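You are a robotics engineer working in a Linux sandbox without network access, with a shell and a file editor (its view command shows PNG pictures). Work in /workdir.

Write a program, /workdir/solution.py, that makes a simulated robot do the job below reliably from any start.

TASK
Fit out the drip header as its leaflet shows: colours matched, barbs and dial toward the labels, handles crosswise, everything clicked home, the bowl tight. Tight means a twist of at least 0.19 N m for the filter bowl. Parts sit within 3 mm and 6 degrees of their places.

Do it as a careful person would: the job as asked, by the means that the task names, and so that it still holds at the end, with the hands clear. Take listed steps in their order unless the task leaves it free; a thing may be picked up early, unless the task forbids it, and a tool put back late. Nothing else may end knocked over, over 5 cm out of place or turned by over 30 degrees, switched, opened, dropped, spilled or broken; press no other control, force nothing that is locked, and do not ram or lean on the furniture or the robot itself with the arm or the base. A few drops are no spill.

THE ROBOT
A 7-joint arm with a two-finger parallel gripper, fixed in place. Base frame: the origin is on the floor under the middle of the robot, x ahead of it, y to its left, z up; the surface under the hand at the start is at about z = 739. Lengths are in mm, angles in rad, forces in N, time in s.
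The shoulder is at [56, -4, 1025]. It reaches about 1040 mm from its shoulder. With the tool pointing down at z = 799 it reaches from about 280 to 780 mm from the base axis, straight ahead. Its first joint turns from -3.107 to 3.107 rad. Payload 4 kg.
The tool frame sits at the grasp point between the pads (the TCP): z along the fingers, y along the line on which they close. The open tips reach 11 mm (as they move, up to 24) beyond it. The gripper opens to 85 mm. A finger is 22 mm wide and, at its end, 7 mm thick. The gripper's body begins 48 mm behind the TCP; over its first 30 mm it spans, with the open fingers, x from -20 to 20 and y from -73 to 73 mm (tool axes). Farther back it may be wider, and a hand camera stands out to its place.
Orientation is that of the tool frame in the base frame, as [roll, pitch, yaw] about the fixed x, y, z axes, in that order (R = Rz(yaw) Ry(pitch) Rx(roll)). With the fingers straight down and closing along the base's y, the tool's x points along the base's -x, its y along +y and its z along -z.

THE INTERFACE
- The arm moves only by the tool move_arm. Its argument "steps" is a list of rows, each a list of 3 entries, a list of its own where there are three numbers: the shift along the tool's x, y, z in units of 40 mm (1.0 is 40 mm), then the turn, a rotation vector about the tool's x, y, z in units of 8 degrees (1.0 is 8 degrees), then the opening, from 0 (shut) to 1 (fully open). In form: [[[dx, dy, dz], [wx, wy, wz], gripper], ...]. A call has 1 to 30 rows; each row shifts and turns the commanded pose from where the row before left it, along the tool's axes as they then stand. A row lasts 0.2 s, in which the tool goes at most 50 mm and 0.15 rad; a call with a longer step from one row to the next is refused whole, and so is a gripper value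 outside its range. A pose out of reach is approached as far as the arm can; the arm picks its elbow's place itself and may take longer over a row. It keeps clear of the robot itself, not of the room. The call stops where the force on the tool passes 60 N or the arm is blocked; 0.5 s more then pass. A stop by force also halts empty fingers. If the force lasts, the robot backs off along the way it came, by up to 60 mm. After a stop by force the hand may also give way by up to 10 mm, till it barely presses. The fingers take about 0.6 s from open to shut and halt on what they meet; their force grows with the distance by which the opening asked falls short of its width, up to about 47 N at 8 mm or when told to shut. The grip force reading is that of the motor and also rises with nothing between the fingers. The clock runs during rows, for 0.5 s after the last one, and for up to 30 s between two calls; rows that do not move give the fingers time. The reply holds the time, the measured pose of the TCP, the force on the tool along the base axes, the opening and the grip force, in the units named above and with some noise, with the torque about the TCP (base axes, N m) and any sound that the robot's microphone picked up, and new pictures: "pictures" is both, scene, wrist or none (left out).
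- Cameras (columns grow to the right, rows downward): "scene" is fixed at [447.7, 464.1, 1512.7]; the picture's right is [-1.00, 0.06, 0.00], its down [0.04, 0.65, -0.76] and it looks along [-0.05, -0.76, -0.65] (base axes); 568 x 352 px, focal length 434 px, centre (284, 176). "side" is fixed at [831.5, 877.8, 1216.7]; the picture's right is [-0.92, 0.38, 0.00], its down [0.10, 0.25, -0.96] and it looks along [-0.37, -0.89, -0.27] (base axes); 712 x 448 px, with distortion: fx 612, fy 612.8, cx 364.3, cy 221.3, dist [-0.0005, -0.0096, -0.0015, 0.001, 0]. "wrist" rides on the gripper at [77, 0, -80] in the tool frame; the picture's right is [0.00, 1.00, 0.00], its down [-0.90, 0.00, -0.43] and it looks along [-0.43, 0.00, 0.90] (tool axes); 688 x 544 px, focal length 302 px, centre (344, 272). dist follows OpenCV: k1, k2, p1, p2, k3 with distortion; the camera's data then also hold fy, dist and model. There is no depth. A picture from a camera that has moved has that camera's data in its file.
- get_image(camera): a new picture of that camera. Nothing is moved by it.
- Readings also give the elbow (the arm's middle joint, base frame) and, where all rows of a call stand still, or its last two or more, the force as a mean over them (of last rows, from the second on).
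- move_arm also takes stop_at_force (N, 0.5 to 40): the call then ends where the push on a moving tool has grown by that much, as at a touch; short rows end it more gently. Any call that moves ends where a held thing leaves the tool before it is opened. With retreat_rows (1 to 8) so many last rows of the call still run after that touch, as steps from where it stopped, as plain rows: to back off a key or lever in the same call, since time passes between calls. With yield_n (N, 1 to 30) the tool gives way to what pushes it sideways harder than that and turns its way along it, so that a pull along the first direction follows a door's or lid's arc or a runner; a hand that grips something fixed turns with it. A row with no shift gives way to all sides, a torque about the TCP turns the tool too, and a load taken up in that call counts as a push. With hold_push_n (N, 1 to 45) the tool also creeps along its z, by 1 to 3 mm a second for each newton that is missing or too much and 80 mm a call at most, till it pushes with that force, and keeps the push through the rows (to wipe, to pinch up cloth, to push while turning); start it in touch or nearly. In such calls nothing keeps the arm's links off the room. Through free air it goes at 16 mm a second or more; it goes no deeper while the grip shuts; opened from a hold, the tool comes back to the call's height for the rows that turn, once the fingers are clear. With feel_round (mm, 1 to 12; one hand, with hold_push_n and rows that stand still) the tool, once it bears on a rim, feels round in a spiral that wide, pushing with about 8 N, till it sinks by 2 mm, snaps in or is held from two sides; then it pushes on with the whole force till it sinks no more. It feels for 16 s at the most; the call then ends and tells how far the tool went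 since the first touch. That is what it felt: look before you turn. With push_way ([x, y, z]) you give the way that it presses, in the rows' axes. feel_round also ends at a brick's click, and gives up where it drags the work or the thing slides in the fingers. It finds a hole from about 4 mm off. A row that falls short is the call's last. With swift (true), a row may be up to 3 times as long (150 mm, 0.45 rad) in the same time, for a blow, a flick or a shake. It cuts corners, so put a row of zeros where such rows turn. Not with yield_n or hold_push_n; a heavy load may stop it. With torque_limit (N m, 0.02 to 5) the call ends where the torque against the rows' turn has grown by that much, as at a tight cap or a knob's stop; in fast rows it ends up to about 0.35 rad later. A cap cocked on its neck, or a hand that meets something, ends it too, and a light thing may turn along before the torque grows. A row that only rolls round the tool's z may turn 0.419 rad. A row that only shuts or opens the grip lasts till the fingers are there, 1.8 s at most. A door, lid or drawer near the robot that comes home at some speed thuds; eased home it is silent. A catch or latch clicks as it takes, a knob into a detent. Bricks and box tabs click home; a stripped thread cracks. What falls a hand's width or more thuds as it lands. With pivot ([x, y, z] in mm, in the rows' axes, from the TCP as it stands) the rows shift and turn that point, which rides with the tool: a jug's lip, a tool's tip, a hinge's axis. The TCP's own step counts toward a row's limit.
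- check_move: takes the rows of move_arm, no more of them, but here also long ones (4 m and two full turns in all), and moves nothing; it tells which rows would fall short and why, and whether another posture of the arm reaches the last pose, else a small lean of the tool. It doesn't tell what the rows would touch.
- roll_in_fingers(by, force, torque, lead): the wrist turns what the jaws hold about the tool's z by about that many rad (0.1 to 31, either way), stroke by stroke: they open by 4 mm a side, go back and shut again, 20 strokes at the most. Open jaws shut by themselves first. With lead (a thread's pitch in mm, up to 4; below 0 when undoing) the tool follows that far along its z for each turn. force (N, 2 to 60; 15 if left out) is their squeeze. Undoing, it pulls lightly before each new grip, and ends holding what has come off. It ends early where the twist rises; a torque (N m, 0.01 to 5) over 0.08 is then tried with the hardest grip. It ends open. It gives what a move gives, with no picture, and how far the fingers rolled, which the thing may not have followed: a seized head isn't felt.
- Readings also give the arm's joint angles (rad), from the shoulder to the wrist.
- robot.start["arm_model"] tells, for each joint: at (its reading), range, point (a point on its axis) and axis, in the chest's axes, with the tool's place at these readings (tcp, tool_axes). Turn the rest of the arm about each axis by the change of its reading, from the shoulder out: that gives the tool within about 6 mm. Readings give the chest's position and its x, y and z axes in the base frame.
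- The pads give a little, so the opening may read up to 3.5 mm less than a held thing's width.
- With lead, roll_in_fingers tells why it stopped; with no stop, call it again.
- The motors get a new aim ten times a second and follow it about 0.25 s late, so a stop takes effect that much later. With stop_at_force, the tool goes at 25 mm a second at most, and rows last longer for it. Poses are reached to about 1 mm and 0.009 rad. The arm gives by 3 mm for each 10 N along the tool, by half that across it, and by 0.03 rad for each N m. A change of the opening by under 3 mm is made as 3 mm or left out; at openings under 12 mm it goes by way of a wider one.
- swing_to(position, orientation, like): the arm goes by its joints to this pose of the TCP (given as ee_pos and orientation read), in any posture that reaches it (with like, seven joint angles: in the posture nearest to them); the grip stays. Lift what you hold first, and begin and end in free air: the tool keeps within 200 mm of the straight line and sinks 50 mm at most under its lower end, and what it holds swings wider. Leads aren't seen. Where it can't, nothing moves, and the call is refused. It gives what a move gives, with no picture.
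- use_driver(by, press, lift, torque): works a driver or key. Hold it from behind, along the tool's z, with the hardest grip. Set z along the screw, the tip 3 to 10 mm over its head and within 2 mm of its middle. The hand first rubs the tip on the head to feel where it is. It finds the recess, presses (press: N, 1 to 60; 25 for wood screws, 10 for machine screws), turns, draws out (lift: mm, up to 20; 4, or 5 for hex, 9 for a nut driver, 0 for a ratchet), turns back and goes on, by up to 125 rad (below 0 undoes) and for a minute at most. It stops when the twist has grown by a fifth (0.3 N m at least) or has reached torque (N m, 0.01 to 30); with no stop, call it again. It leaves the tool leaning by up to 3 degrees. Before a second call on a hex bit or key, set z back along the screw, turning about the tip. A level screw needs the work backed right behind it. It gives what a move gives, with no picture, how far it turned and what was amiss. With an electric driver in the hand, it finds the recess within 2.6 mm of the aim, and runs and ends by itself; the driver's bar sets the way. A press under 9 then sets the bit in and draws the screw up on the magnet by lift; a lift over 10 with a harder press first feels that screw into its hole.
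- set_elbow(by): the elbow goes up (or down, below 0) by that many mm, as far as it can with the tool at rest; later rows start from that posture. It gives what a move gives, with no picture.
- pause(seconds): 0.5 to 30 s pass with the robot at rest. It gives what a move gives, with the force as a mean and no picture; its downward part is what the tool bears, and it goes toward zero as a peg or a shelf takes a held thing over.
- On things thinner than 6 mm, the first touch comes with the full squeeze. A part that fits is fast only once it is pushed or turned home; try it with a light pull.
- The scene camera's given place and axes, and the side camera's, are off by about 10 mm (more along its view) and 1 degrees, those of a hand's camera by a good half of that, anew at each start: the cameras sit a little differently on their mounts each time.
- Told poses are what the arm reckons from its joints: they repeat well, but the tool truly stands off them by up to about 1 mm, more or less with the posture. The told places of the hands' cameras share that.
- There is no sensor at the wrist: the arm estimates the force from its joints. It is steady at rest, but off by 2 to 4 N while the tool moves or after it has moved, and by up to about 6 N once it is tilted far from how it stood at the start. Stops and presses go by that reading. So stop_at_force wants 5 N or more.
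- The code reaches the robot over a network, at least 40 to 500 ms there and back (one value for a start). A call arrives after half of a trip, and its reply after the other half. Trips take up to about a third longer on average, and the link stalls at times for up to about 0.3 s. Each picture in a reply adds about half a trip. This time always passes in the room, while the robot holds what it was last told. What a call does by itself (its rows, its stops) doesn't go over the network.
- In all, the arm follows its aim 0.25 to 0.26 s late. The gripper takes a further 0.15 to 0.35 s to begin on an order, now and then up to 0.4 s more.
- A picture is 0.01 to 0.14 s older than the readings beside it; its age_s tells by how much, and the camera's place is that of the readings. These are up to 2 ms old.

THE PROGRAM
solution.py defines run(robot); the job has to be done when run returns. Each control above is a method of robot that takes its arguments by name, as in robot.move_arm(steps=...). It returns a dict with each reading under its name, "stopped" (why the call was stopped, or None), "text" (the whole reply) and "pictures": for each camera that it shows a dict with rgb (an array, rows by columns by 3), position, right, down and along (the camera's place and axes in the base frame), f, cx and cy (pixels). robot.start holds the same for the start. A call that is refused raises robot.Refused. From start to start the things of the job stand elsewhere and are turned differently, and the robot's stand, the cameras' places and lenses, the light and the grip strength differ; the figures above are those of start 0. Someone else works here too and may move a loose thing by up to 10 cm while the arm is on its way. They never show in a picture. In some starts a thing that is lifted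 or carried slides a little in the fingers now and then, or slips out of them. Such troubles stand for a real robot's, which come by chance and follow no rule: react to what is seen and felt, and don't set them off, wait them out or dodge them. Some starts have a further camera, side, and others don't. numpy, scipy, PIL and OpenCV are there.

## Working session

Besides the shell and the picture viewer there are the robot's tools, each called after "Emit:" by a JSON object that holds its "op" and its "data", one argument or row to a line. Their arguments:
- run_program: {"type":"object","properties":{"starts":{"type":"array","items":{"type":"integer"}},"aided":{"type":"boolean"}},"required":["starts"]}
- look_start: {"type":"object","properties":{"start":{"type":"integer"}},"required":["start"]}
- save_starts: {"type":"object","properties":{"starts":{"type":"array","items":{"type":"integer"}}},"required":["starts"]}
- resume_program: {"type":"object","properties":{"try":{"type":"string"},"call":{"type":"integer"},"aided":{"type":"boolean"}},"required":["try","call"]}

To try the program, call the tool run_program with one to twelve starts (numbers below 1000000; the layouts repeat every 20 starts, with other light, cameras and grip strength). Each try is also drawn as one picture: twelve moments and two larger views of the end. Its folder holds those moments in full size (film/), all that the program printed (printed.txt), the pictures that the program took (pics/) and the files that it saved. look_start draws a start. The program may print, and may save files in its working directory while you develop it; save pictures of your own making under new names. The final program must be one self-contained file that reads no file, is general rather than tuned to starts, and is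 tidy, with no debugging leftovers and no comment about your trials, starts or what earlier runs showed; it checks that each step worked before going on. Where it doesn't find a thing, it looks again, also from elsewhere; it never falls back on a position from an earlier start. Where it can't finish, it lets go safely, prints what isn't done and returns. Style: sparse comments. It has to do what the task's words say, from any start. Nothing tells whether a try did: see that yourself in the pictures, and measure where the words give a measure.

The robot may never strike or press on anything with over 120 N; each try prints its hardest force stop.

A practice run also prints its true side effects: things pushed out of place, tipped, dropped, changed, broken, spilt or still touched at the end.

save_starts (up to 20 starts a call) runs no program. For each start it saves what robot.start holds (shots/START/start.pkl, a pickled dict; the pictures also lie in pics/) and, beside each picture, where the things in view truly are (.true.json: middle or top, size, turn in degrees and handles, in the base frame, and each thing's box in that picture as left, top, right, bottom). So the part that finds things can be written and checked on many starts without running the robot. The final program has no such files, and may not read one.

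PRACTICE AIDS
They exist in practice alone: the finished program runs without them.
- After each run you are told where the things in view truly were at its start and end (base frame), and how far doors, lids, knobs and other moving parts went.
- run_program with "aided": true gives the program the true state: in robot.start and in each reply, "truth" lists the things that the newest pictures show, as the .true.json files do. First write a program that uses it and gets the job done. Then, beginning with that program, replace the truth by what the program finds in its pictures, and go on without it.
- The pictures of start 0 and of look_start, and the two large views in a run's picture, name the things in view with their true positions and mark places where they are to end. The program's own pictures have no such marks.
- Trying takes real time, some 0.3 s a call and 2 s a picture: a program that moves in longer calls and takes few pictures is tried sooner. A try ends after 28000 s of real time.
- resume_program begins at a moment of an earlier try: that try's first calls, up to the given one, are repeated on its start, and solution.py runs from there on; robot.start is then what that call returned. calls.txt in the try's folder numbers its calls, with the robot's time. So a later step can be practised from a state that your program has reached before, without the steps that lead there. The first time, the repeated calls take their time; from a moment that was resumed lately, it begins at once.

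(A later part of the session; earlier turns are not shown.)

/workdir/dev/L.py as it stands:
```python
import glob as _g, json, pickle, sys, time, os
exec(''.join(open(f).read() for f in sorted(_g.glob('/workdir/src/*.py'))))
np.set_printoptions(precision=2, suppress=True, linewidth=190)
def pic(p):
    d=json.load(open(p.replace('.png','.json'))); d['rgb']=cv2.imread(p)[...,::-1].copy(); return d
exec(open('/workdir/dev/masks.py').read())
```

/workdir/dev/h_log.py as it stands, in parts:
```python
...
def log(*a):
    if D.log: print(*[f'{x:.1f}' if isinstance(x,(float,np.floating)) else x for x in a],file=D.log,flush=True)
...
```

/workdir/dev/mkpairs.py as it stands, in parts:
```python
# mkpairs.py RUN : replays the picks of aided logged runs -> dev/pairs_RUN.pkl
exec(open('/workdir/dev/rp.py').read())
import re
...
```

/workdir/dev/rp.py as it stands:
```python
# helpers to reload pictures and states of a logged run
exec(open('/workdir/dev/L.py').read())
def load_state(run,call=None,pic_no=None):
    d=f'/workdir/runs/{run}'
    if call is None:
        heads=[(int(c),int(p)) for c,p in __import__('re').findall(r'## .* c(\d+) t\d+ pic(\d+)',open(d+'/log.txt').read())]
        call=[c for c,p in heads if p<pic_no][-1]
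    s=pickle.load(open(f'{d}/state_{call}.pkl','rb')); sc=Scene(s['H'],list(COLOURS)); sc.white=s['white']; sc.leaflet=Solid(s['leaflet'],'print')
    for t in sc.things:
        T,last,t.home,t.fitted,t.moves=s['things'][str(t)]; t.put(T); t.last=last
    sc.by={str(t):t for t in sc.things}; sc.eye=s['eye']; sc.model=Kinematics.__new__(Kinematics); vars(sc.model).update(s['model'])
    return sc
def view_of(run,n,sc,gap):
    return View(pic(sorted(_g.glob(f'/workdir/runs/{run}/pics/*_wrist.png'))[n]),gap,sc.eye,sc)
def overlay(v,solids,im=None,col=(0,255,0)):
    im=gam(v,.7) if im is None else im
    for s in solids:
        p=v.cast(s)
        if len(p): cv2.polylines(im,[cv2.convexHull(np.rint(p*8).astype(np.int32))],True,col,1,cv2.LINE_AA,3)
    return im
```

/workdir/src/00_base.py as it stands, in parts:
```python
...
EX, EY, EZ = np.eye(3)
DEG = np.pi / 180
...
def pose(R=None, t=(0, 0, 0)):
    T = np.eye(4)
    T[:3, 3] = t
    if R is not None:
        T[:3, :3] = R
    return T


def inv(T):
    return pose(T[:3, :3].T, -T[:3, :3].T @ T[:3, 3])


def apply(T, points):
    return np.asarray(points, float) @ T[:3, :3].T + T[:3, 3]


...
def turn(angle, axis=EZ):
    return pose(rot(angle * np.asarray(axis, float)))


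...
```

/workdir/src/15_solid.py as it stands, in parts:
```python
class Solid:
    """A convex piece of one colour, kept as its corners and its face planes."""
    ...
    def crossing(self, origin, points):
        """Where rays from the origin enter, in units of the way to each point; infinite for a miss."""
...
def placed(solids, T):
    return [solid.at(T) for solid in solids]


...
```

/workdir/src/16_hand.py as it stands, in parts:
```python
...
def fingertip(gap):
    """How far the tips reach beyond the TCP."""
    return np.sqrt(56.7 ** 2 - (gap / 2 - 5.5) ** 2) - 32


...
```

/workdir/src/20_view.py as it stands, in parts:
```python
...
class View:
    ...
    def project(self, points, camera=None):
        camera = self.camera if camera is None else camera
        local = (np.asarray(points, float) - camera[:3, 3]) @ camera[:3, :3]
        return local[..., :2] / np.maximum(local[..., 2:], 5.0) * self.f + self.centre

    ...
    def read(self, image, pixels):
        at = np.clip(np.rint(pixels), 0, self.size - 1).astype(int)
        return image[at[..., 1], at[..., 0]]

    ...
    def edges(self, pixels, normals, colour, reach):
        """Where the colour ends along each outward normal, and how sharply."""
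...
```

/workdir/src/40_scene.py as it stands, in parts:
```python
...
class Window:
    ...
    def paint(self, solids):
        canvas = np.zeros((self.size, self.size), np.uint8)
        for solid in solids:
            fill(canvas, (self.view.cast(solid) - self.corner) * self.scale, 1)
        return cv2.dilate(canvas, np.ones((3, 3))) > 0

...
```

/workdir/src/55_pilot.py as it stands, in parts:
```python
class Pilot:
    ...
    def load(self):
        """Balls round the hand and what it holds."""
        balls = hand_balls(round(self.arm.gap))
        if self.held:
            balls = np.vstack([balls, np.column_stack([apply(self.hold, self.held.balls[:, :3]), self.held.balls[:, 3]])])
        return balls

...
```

```bash
cd /workdir; cat > src/45_slide.py <<'E'


def edge_field(view):
    """For each pixel the direction of its edge, as a complex number of twice its angle that is near 1 on a clear edge."""
    logs = np.log(cv2.GaussianBlur(view.raw.astype(np.float32), (0, 0), 1.0) + 12)
    slopes = (cv2.Sobel(logs, cv2.CV_32F, 1, 0) + 1j * cv2.Sobel(logs, cv2.CV_32F, 0, 1)) / 8
    field = np.mean(slopes ** 2, -1)
    power = np.abs(field)
    return field / (np.maximum(power, cv2.dilate(power, np.ones((5, 5)))) + 0.012 ** 2)


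class Imprint:
    """The edges that a part shows in the shut fingers, by which to tell later how it has slid."""

    def __init__(self, view, part, hold, width):
        self.hold, self.pads = hold, (fingertip(width) - 8) * EZ
        solids, field = placed(part.body, view.tool @ hold), edge_field(view)
        pixels = np.argwhere(view.paint(solids, 2) & ~view.hand & (np.abs(field) > 0.55))[:, ::-1]
        pixels = pixels[::len(pixels) // 300 + 1]
        ends = view.origin + np.column_stack([(pixels - view.centre) / view.f, np.ones(len(pixels))]) @ view.camera[:3, :3].T
        depths = np.min([Solid(s.corners, s.colour, s.planes - [0, 0, 0, 1.2]).crossing(view.origin, ends) for s in solids], 0)
        hit = np.isfinite(depths)
        self.points = apply(inv(view.tool), view.origin + (ends - view.origin)[hit] * (depths[hit, None] + 1.5))
        self.edges = view.read(field, pixels[hit])

    def slide(self, aside, along, pivot):
        return pose(t=self.pads + [aside, 0, along]) @ turn(pivot, EY) @ pose(t=-self.pads)

    def scores(self, view, field, asides, alongs, pivots):
        shifts = np.array([(x, 0, z) for x in asides for z in alongs], np.float32)
        rows = []
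        for pivot in pivots:
            pixels = view.project(apply(self.slide(0, 0, pivot), self.points) + shifts[:, None], view.eye).astype(np.float32)
            found = cv2.remap(np.dstack([field.real, field.imag]), pixels, None, cv2.INTER_LINEAR)
            rows.append((found[..., 0] @ self.edges.real + found[..., 1] @ self.edges.imag) / np.sum(np.abs(self.edges) ** 2))
        return np.reshape(rows, (len(pivots), len(asides), len(alongs))).transpose(1, 2, 0)
E
cat > /tmp/v.py <<'E'
exec(open('/workdir/dev/rp.py').read())
A,Z,PV=np.arange(-8,8.1,.5),np.arange(-14,14.1,.5),np.arange(-.4,.41,.025)
res=[]
for d in pickle.load(open('/workdir/dev/pairs_011.pkl','rb'))[int(sys.argv[1])::2]:
    sc=load_state(d['run'],d['call']); p=sc.by[d['name']]
    v=view_of(d['run'],d['ref'],sc,d['gap']); c=view_of(d['run'],d['chk'],sc,d['gap']); G=d['G']
    I=Imprint(v,p,G,d['w']); F=edge_field(c); t=time.time(); S=I.scores(c,F,A,Z,PV); s0=I.scores(c,F,[0],[0],[0])[0,0,0]
    res.append((d,len(I.points),S.astype(np.float32),s0,I.pads,p.middle,apply(inv(c.tool),d['true'][0])-apply(inv(v.tool),d['true0'][0]),(p.corners.max(0)+p.corners.min(0))/2,time.time()-t))
pickle.dump(res,open(f'/tmp/sl_{sys.argv[1]}.pkl','wb'))
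E
export OMP_NUM_THREADS=1; python3 /tmp/v.py 0 & python3 /tmp/v.py 1; wait; cat > /tmp/w.py <<'E'
exec(open('/workdir/dev/rp.py').read())
A,Z,PV=np.arange(-8,8.1,.5),np.arange(-14,14.1,.5),np.arange(-.4,.41,.025)
R=sorted(pickle.load(open('/tmp/sl_0.pkl','rb'))+pickle.load(open('/tmp/sl_1.pkl','rb')),key=lambda r:(r[0]['name'].split()[-1],r[0]['run']))
a,z,pv=np.meshgrid(A,Z,PV,indexing='ij'); pen=float(sys.argv[1])*(np.abs(a)*1.5+np.abs(z)+np.abs(pv)*40)
ok=collections.defaultdict(list)
for d,n,S,s0,pads,mid,tr,cen,dt in R:
    k=np.unravel_index((S-pen).argmax(),S.shape); M=pose(t=pads+[a[k],0,z[k]])@turn(pv[k],EY)@pose(t=-pads); c=apply(d['G'],cen); est=apply(M,c)-c
    if S[k]-s0<.08 and s0>.5 and np.hypot(tr[0],tr[2])<2: ok[d['name'].split()[-1]].append(round(float(s0),2)); continue
    print(d['run'][9:],d['name'],d['chk'],'n',n,f's0 {s0:.2f} best {S[k]:.2f} at',a[k],z[k],round(pv[k]/DEG),'est',est[::2].round(1),'true',tr[::2].round(1),'tilt',d['true0'][2],d['true'][2])
print({k:(len(v),min(v)) for k,v in ok.items()},dt)
E
python3 /tmp/w.py 0.006
```

```text
0 bowl 90 n 293 s0 0.31 best 0.31 at 0.0 0.0 0 est [0. 0.] true [-0.2 -0.8] tilt 0 0
0 bowl 86 n 296 s0 0.36 best 0.36 at 0.0 0.0 0 est [ 0. -0.] true [-0.6  2.6] tilt 92 2
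10 bowl 122 n 291 s0 0.24 best 0.24 at 0.0 0.0 0 est [0. 0.] true [1.1 0.5] tilt 92 93
10 bowl 130 n 280 s0 0.25 best 0.25 at 0.0 0.0 0 est [0. 0.] true [ 0.4 -0.4] tilt 0 0
10 bowl 126 n 300 s0 0.32 best 0.32 at 0.0 0.0 0 est [ 0. -0.] true [-0.6  0. ] tilt 92 1
13 bowl 113 n 294 s0 0.40 best 0.40 at 0.0 0.0 0 est [0. 0.] true [0.4 0.4] tilt 92 92
14 bowl 87 n 293 s0 0.37 best 0.37 at 0.0 0.0 0 est [0. 0.] true [ 0.4 -0. ] tilt 92 1
14 bowl 92 n 282 s0 0.41 best 0.41 at 0.0 0.0 0 est [0. 0.] true [ 0.2 -0.7] tilt 0 0
22 bowl 114 n 294 s0 0.36 best 0.36 at 0.0 0.0 0 est [0. 0.] true [-0. -1.] tilt 0 0
22 bowl 110 n 290 s0 0.46 best 0.46 at 0.0 0.0 0 est [ 0. -0.] true [-0.  -0.2] tilt 92 3
32 bowl 100 n 298 s0 0.31 best 0.31 at 0.0 0.0 0 est [0. 0.] true [ 0.3 -0.3] tilt 92 91
32 bowl 108 n 292 s0 0.30 best 0.30 at 0.0 0.0 0 est [0. 0.] true [ 0.3 -0.7] tilt 0 0
32 bowl 104 n 293 s0 0.34 best 0.34 at 0.0 0.0 0 est [ 0. -0.] true [-0.4  0.8] tilt 92 1
5 bowl 116 n 291 s0 0.26 best 0.26 at 0.0 0.0 0 est [0. 0.] true [ 0.  -0.4] tilt 0 0
5 bowl 112 n 298 s0 0.18 best 0.18 at 0.0 0.0 0 est [-0.  0.] true [-0.5 -0.2] tilt 92 1
10 green cartridge 13 n 175 s0 0.41 best 0.41 at 0.0 0.0 0 est [0. 0.] true [0.4 0.4] tilt 0 0
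32 blue cartridge 27 n 222 s0 0.35 best 0.35 at 0.0 0.0 0 est [0. 0.] true [-1.1 -0.2] tilt 90 2
0 gauge 66 n 294 s0 0.28 best 0.34 at 0.0 0.0 1 est [ 0.2 -0.1] true [-1.8 -0. ] tilt 75 1
0 gauge 61 n 261 s0 0.32 best 0.32 at 0.0 0.0 0 est [-0. -0.] true [-1.3 -0.5] tilt 165 66
13 gauge 88 n 297 s0 0.39 best 0.53 at 0.5 3.0 19 est [1.2 3.1] true [-0.4  0.4] tilt 0 0
14 gauge 62 n 265 s0 0.21 best 0.30 at 0.0 -1.0 0 est [ 0. -1.] true [-0.1 -1.1] tilt 90 5
14 gauge 68 n 274 s0 0.23 best 0.37 at 0.5 -2.0 16 est [ 1.4 -2.2] true [ 0.3 -0.3] tilt 0 1
22 gauge 79 n 252 s0 0.36 best 0.52 at 0.0 2.0 23 est [1.2 2.1] true [-0.7 -0.1] tilt 0 0
22 gauge 73 n 266 s0 0.42 best 0.42 at 0.0 0.0 0 est [ 0. -0.] true [0.7 1.6] tilt 90 1
32 gauge 77 n 287 s0 0.28 best 0.33 at 0.5 0.0 0 est [0.5 0. ] true [-1.9  0.5] tilt 75 79
32 gauge 81 n 265 s0 0.28 best 0.32 at 0.5 -1.0 0 est [ 0.5 -1. ] true [-0.7  0.4] tilt 75 1
5 gauge 62 n 296 s0 0.30 best 0.30 at 0.0 0.0 0 est [0. 0.] true [0.1 0. ] tilt 90 1
5 gauge 68 n 254 s0 0.19 best 0.20 at 0.0 0.0 -1 est [-0.1  0. ] true [-0.3  0.2] tilt 0 0
0 green handle 55 n 242 s0 0.42 best 0.42 at 0.0 0.0 0 est [0. 0.] true [ 0.3 -0.4] tilt 0 0
0 red handle 49 n 287 s0 0.35 best 0.41 at 1.5 -2.5 0 est [ 1.5 -2.5] true [ 0.7 -0.7] tilt 0 0
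10 green handle 59 n 227 s0 0.37 best 0.37 at 0.0 0.0 0 est [0. 0.] true [-0.1 -0.7] tilt 0 0
10 yellow handle 65 n 224 s0 0.39 best 0.42 at 0.0 0.5 1 est [0.1 0.5] true [ 1.3 -0.9] tilt 0 0
13 green handle 70 n 286 s0 0.29 best 0.31 at 0.5 -1.0 0 est [ 0.5 -1. ] true [-1.2 -1.1] tilt 0 0
14 blue handle 52 n 269 s0 0.50 best 0.50 at 0.0 0.0 0 est [0. 0.] true [-0.9 -0.2] tilt 0 0
14 yellow handle 46 n 240 s0 0.35 best 0.37 at 0.5 -1.0 0 est [ 0.5 -1. ] true [ 0.2 -1.1] tilt 0 0
22 green handle 54 n 266 s0 0.16 best 0.26 at 0.0 2.0 9 est [0.6 2. ] true [ -4.9 -46.8] tilt 0 2
32 yellow handle 65 n 250 s0 0.32 best 0.35 at 0.0 0.5 1 est [0.1 0.5] true [-0.5 -0.1] tilt 0 0
32 blue handle 71 n 287 s0 0.38 best 0.38 at 0.0 0.0 0 est [0. 0.] true [ 0.5 -0.2] tilt 0 0
5 yellow handle 50 n 249 s0 0.28 best 0.29 at 0.0 0.5 1 est [0.1 0.5] true [ 0.7 -0.9] tilt 0 0
5 yellow handle 46 n 228 s0 0.20 best 0.26 at 0.0 3.0 0 est [0. 3.] true [0.9 1.4] tilt 0 1
5 blue handle 56 n 251 s0 0.43 best 0.43 at 0.0 0.0 0 est [0. 0.] true [-0.5 -0.2] tilt 0 0
6 green handle 74 n 218 s0 0.46 best 0.46 at 0.0 0.0 0 est [0. 0.] true [ 1.5 -0.6] tilt 0 0
0 disc pack 80 n 295 s0 0.35 best 0.35 at 0.0 0.0 0 est [-0.  0.] true [ 0.8 -0.5] tilt 0 0
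10 disc pack 116 n 268 s0 0.48 best 0.48 at 0.0 0.0 0 est [0. 0.] true [-0.1  0.2] tilt 0 0
22 disc pack 104 n 284 s0 0.33 best 0.33 at 0.0 0.0 0 est [-0.  0.] true [-1.2 -0.1] tilt 0 0
32 disc pack 94 n 290 s0 0.40 best 0.40 at 0.0 0.0 0 est [0. 0.] true [-0.2 -1. ] tilt 0 0
5 disc pack 104 n 282 s0 0.26 best 0.27 at -0.5 0.5 0 est [-0.5  0.5] true [-1.5  0.3] tilt 0 0
6 disc pack 120 n 285 s0 0.48 best 0.48 at 0.0 0.0 0 est [-0.  0.] true [-0.4 -0.1] tilt 0 0
10 spine 110 n 165 s0 0.47 best 0.47 at 0.0 0.0 0 est [-0. -0.] true [0.5 0. ] tilt 0 0
5 spine 96 n 274 s0 0.48 best 0.48 at 0.0 0.0 0 est [0. 0.] true [-0.8 -0.2] tilt 180 179
0 red tap 33 n 286 s0 0.44 best 0.44 at 0.0 0.0 0 est [-0.  0.] true [-0.4 -1.2] tilt 0 0
0 green tap 43 n 286 s0 0.31 best 0.31 at 0.0 0.0 0 est [-0.  0.] true [-1.6 -0.9] tilt 0 1
0 red tap 29 n 274 s0 0.50 best 0.50 at 0.0 0.0 0 est [ 0. -0.] true [0.8 0.9] tilt 90 1
0 green tap 39 n 299 s0 0.45 best 0.45 at 0.0 0.0 0 est [-0.  0.] true [-1.  0.] tilt 90 1
10 green tap 29 n 272 s0 0.34 best 0.34 at 0.0 0.0 0 est [-0. -0.] true [ 0.3 -0.4] tilt 0 0
10 green tap 25 n 286 s0 0.31 best 0.31 at 0.0 0.0 0 est [-0.  0.] true [-0.2 -0.1] tilt 90 2
10 yellow tap 35 n 300 s0 0.41 best 0.41 at 0.0 0.0 0 est [ 0. -0.] true [0.7 0.3] tilt 90 94
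13 green tap 54 n 281 s0 0.48 best 0.48 at 0.0 0.0 0 est [-0. -0.] true [ 0.8 -0.7] tilt 0 1
13 yellow tap 60 n 298 s0 0.47 best 0.47 at 0.0 0.0 0 est [0. 0.] true [-0.3  0.1] tilt 90 0
14 yellow tap 30 n 291 s0 0.46 best 0.46 at 0.0 0.0 0 est [-0.  0.] true [ 0.  -0.4] tilt 0 0
14 blue tap 40 n 276 s0 0.14 best 0.36 at -1.0 -1.0 1 est [-1.3 -0.8] true [ 0.1 -1.8] tilt 0 2
14 blue tap 36 n 289 s0 0.49 best 0.49 at 0.0 0.0 0 est [0. 0.] true [0.3 0.4] tilt 90 1
22 green tap 30 n 283 s0 0.49 best 0.49 at 0.0 0.0 0 est [-0.  0.] true [-0.5  0.2] tilt 90 1
22 yellow tap 48 n 293 s0 0.11 best 0.36 at 0.5 -3.5 3 est [-0.1 -3.1] true [-1.  -3.2] tilt 0 3
22 green tap 26 n 299 s0 0.48 best 0.48 at 0.0 0.0 0 est [ 0. -0.] true [-0.4  0.2] tilt 90 92
22 green tap 34 n 294 s0 0.48 best 0.48 at 0.0 0.0 0 est [-0.  0.] true [-0.  -1.2] tilt 0 0
32 yellow tap 37 n 293 s0 0.43 best 0.43 at 0.0 0.0 0 est [ 0. -0.] true [-0.5 -0.3] tilt 90 93
32 yellow tap 45 n 298 s0 0.38 best 0.38 at 0.0 0.0 0 est [-0.  0.] true [-0.8 -1. ] tilt 0 0
32 blue tap 55 n 294 s0 0.29 best 0.36 at 0.0 -0.5 3 est [-0.3  0.1] true [-1.2 -0.2] tilt 90 4
32 yellow tap 41 n 289 s0 0.43 best 0.43 at 0.0 0.0 0 est [0. 0.] true [-0.3  0.9] tilt 90 0
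32 blue tap 51 n 287 s0 0.43 best 0.43 at 0.0 0.0 0 est [ 0. -0.] true [-0.9  0.6] tilt 90 93
32 blue tap 59 n 288 s0 0.28 best 0.29 at 0.0 0.5 0 est [-0.   0.5] true [-0.5 -1. ] tilt 0 0
5 yellow tap 29 n 274 s0 0.39 best 0.39 at 0.0 0.0 0 est [-0.  0.] true [ 0.8 -0.2] tilt 0 0
5 blue tap 40 n 299 s0 0.15 best 0.25 at 0.0 -1.0 -4 est [ 1.  -0.4] true [ 2.2 -0.8] tilt 0 4
5 yellow tap 25 n 288 s0 0.27 best 0.29 at 0.0 0.0 1 est [-0.   0.2] true [-0.5  0.4] tilt 90 1
5 blue tap 36 n 283 s0 0.31 best 0.31 at 0.0 0.0 0 est [0. 0.] true [-0.5  0.3] tilt 90 1
6 green tap 62 n 287 s0 0.45 best 0.45 at 0.0 0.0 0 est [-0.  0.] true [-1.6 -0.4] tilt 0 1
6 red tap 48 n 289 s0 0.39 best 0.39 at 0.0 0.0 0 est [-0. -0.] true [ 0.1 -0.3] tilt 88 0
6 green tap 58 n 284 s0 0.45 best 0.45 at 0.0 0.0 0 est [-0.  0.] true [-0.8 -0.4] tilt 90 3
{'bowl': (4, 0.52), 'cartridge': (19, 0.53), 'gauge': (5, 0.52), 'handle': (3, 0.5), 'pack': (2, 0.56), 'spine': (8, 0.51), 'tap': (4, 0.51)} 1.4445552825927734
```

```bash
cd /workdir && ls -la . src dev && wc -l src/*
```

```text
.:
total 148
drwxr-xr-x  9 agent agent   4096 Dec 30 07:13 .
drwxr-xr-x 22 root  root    4096 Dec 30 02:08 ..
drwxr-xr-x  2 agent agent   4096 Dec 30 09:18 dev
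drwxr-xr-x  2 agent agent   4096 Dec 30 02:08 pics
drwxr-xr-x 50 agent agent   4096 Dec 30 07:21 runs
drwxr-xr-x 22 agent agent   4096 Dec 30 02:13 shots
-rw-r--r--  1 agent agent 100278 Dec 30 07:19 solution.py
drwxr-xr-x  2 agent agent   4096 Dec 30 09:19 src
drwxr-xr-x  2 agent agent   4096 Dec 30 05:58 src_v1
drwxr-xr-x  3 agent agent   4096 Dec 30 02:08 start0
-rw-r--r--  1 agent agent   5983 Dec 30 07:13 state_0.pkl

dev:
total 428
drwxr-xr-x 2 agent agent  4096 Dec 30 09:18 .
drwxr-xr-x 9 agent agent  4096 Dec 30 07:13 ..
-rw-r--r-- 1 agent agent   341 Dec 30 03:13 L.py
-rw-r--r-- 1 agent agent   677 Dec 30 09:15 blk.py
-rw-r--r-- 1 agent agent   244 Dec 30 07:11 build.py
-rw-r--r-- 1 agent agent  1778 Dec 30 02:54 cal004.pkl
-rw-r--r-- 1 agent agent  2066 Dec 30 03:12 cal004b.pkl
-rw-r--r-- 1 agent agent   470 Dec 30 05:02 cal_0.pkl
-rw-r--r-- 1 agent agent   470 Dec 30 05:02 cal_10.pkl
-rw-r--r-- 1 agent agent   470 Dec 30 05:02 cal_13.pkl
-rw-r--r-- 1 agent agent   470 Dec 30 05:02 cal_14.pkl
-rw-r--r-- 1 agent agent   470 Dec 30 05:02 cal_21.pkl
-rw-r--r-- 1 agent agent   470 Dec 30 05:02 cal_22.pkl
-rw-r--r-- 1 agent agent   470 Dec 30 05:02 cal_23.pkl
-rw-r--r-- 1 agent agent   470 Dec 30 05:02 cal_24.pkl
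-rw-r--r-- 1 agent agent   470 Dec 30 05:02 cal_27.pkl
-rw-r--r-- 1 agent agent   470 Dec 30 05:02 cal_28.pkl
-rw-r--r-- 1 agent agent   470 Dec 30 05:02 cal_29.pkl
-rw-r--r-- 1 agent agent   470 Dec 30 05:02 cal_30.pkl
-rw-r--r-- 1 agent agent   470 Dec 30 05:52 cal_31.pkl
-rw-r--r-- 1 agent agent   470 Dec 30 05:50 cal_32.pkl
-rw-r--r-- 1 agent agent   470 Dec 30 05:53 cal_35.pkl
-rw-r--r-- 1 agent agent   470 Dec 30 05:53 cal_36.pkl
-rw-r--r-- 1 agent agent   470 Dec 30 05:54 cal_37.pkl
-rw-r--r-- 1 agent agent   470 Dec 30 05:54 cal_38.pkl
-rw-r--r-- 1 agent agent   470 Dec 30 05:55 cal_39.pkl
-rw-r--r-- 1 agent agent   470 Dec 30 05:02 cal_5.pkl
-rw-r--r-- 1 agent agent   470 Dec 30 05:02 cal_6.pkl
-rw-r--r-- 1 agent agent   149 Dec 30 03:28 data.py
-rw-r--r-- 1 agent agent  3849 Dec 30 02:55 dims.py
-rw-r--r-- 1 agent agent   773 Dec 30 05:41 drop_0.pkl
-rw-r--r-- 1 agent agent   758 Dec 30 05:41 drop_13.pkl
-rw-r--r-- 1 agent agent   770 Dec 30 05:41 drop_14.pkl
-rw-r--r-- 1 agent agent   746 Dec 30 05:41 drop_5.pkl
-rw-r--r-- 1 agent agent  1466 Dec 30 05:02 ds.py
-rw-r--r-- 1 agent agent  1178 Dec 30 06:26 ev.py
-rw-r--r-- 1 agent agent   236 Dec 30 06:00 ev.sh
-rw-r--r-- 1 agent agent  1029 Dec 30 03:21 fake.py
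-rw-r--r-- 1 agent agent  3251 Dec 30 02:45 h_data.py
-rw-r--r-- 1 agent agent  5859 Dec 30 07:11 h_log.py
-rw-r--r-- 1 agent agent   205 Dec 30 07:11 h_run.py
-rw-r--r-- 1 agent agent   354 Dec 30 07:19 h_short.py
-rw-r--r-- 1 agent agent   529 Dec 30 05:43 h_survey.py
-rw-r--r-- 1 agent agent  1714 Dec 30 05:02 h_x1.py
-rw-r--r-- 1 agent agent  1287 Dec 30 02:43 hdr0.py
-rw-r--r-- 1 agent agent  3729 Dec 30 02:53 hdr1.py
-rw-r--r-- 1 agent agent  1355 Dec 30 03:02 hdr2.py
-rwxr-xr-x 1 agent agent   160 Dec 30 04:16 lg.sh
-rw-r--r-- 1 agent agent   558 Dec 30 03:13 masks.py
-rw-r--r-- 1 agent agent  1585 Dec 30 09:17 mkpairs.py
-rw-r--r-- 1 agent agent  1364 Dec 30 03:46 mkscene.py
-rw-r--r-- 1 agent agent   854 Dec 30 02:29 mont.py
-rw-r--r-- 1 agent agent   528 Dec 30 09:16 pairs.py
-rw-r--r-- 1 agent agent 82698 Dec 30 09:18 pairs_011.pkl
-rw-r--r-- 1 agent agent  1135 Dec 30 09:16 rp.py
-rw-r--r-- 1 agent agent  3977 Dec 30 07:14 scene_0.pkl
-rw-r--r-- 1 agent agent  3977 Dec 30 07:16 scene_10.pkl
-rw-r--r-- 1 agent agent  3977 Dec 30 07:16 scene_13.pkl
-rw-r--r-- 1 agent agent  3977 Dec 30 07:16 scene_14.pkl
-rw-r--r-- 1 agent agent  3977 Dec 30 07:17 scene_21.pkl
-rw-r--r-- 1 agent agent  3977 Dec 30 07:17 scene_22.pkl
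-rw-r--r-- 1 agent agent  3977 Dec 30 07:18 scene_23.pkl
-rw-r--r-- 1 agent agent  3977 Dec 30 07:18 scene_24.pkl
-rw-r--r-- 1 agent agent  3977 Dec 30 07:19 scene_27.pkl
-rw-r--r-- 1 agent agent  3977 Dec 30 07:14 scene_28.pkl
-rw-r--r-- 1 agent agent  3977 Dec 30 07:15 scene_29.pkl
-rw-r--r-- 1 agent agent  3977 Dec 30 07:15 scene_30.pkl
-rw-r--r-- 1 agent agent  3977 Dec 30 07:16 scene_31.pkl
-rw-r--r-- 1 agent agent  3977 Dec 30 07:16 scene_32.pkl
-rw-r--r-- 1 agent agent  3977 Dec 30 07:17 scene_35.pkl
-rw-r--r-- 1 agent agent  3977 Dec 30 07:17 scene_36.pkl
-rw-r--r-- 1 agent agent  3977 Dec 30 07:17 scene_37.pkl
-rw-r--r-- 1 agent agent  3977 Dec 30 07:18 scene_38.pkl
-rw-r--r-- 1 agent agent  3977 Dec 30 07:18 scene_39.pkl
-rw-r--r-- 1 agent agent  3977 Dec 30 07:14 scene_5.pkl
-rw-r--r-- 1 agent agent  3977 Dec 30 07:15 scene_6.pkl
-rw-r--r-- 1 agent agent  1237 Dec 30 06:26 show.py
-rw-r--r-- 1 agent agent 10641 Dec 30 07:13 sim.py
-rw-r--r-- 1 agent agent   760 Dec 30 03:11 t_cal.py
-rw-r--r-- 1 agent agent  1969 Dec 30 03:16 t_scene.py
-rw-r--r-- 1 agent agent   952 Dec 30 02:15 u.py
-rw-r--r-- 1 agent agent  1801 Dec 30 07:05 why.py
-rw-r--r-- 1 agent agent  6941 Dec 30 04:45 x.py

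src:
total 132
drwxr-xr-x 2 agent agent  4096 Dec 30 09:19 .
drwxr-xr-x 9 agent agent  4096 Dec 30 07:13 ..
-rw-r--r-- 1 agent agent  2028 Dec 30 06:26 00_base.py
-rw-r--r-- 1 agent agent  4633 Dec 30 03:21 10_arm.py
-rw-r--r-- 1 agent agent  2954 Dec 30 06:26 12_move.py
-rw-r--r-- 1 agent agent  2046 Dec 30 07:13 15_solid.py
-rw-r--r-- 1 agent agent  2530 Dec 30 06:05 16_hand.py
-rw-r--r-- 1 agent agent  9104 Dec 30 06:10 20_view.py
-rw-r--r-- 1 agent agent  5835 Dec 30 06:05 25_fit.py
-rw-r--r-- 1 agent agent  5825 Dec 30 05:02 30_header.py
-rw-r--r-- 1 agent agent  7070 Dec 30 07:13 35_parts.py
-rw-r--r-- 1 agent agent 15505 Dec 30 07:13 40_scene.py
-rw-r--r-- 1 agent agent  2154 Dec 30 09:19 45_slide.py
-rw-r--r-- 1 agent agent  3221 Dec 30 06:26 50_grasp.py
-rw-r--r-- 1 agent agent  6273 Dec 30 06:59 55_pilot.py
-rw-r--r-- 1 agent agent  2287 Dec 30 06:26 60_survey.py
-rw-r--r-- 1 agent agent  7423 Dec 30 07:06 65_plan.py
-rw-r--r-- 1 agent agent 17120 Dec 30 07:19 70_job.py
   91 src/00_base.py
   83 src/10_arm.py
   63 src/12_move.py
   50 src/15_solid.py
   56 src/16_hand.py
  159 src/20_view.py
  109 src/25_fit.py
  114 src/30_header.py
  184 src/35_parts.py
  264 src/40_scene.py
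   36 src/45_slide.py
   68 src/50_grasp.py
  111 src/55_pilot.py
   51 src/60_survey.py
  141 src/65_plan.py
  367 src/70_job.py
 1947 total
```

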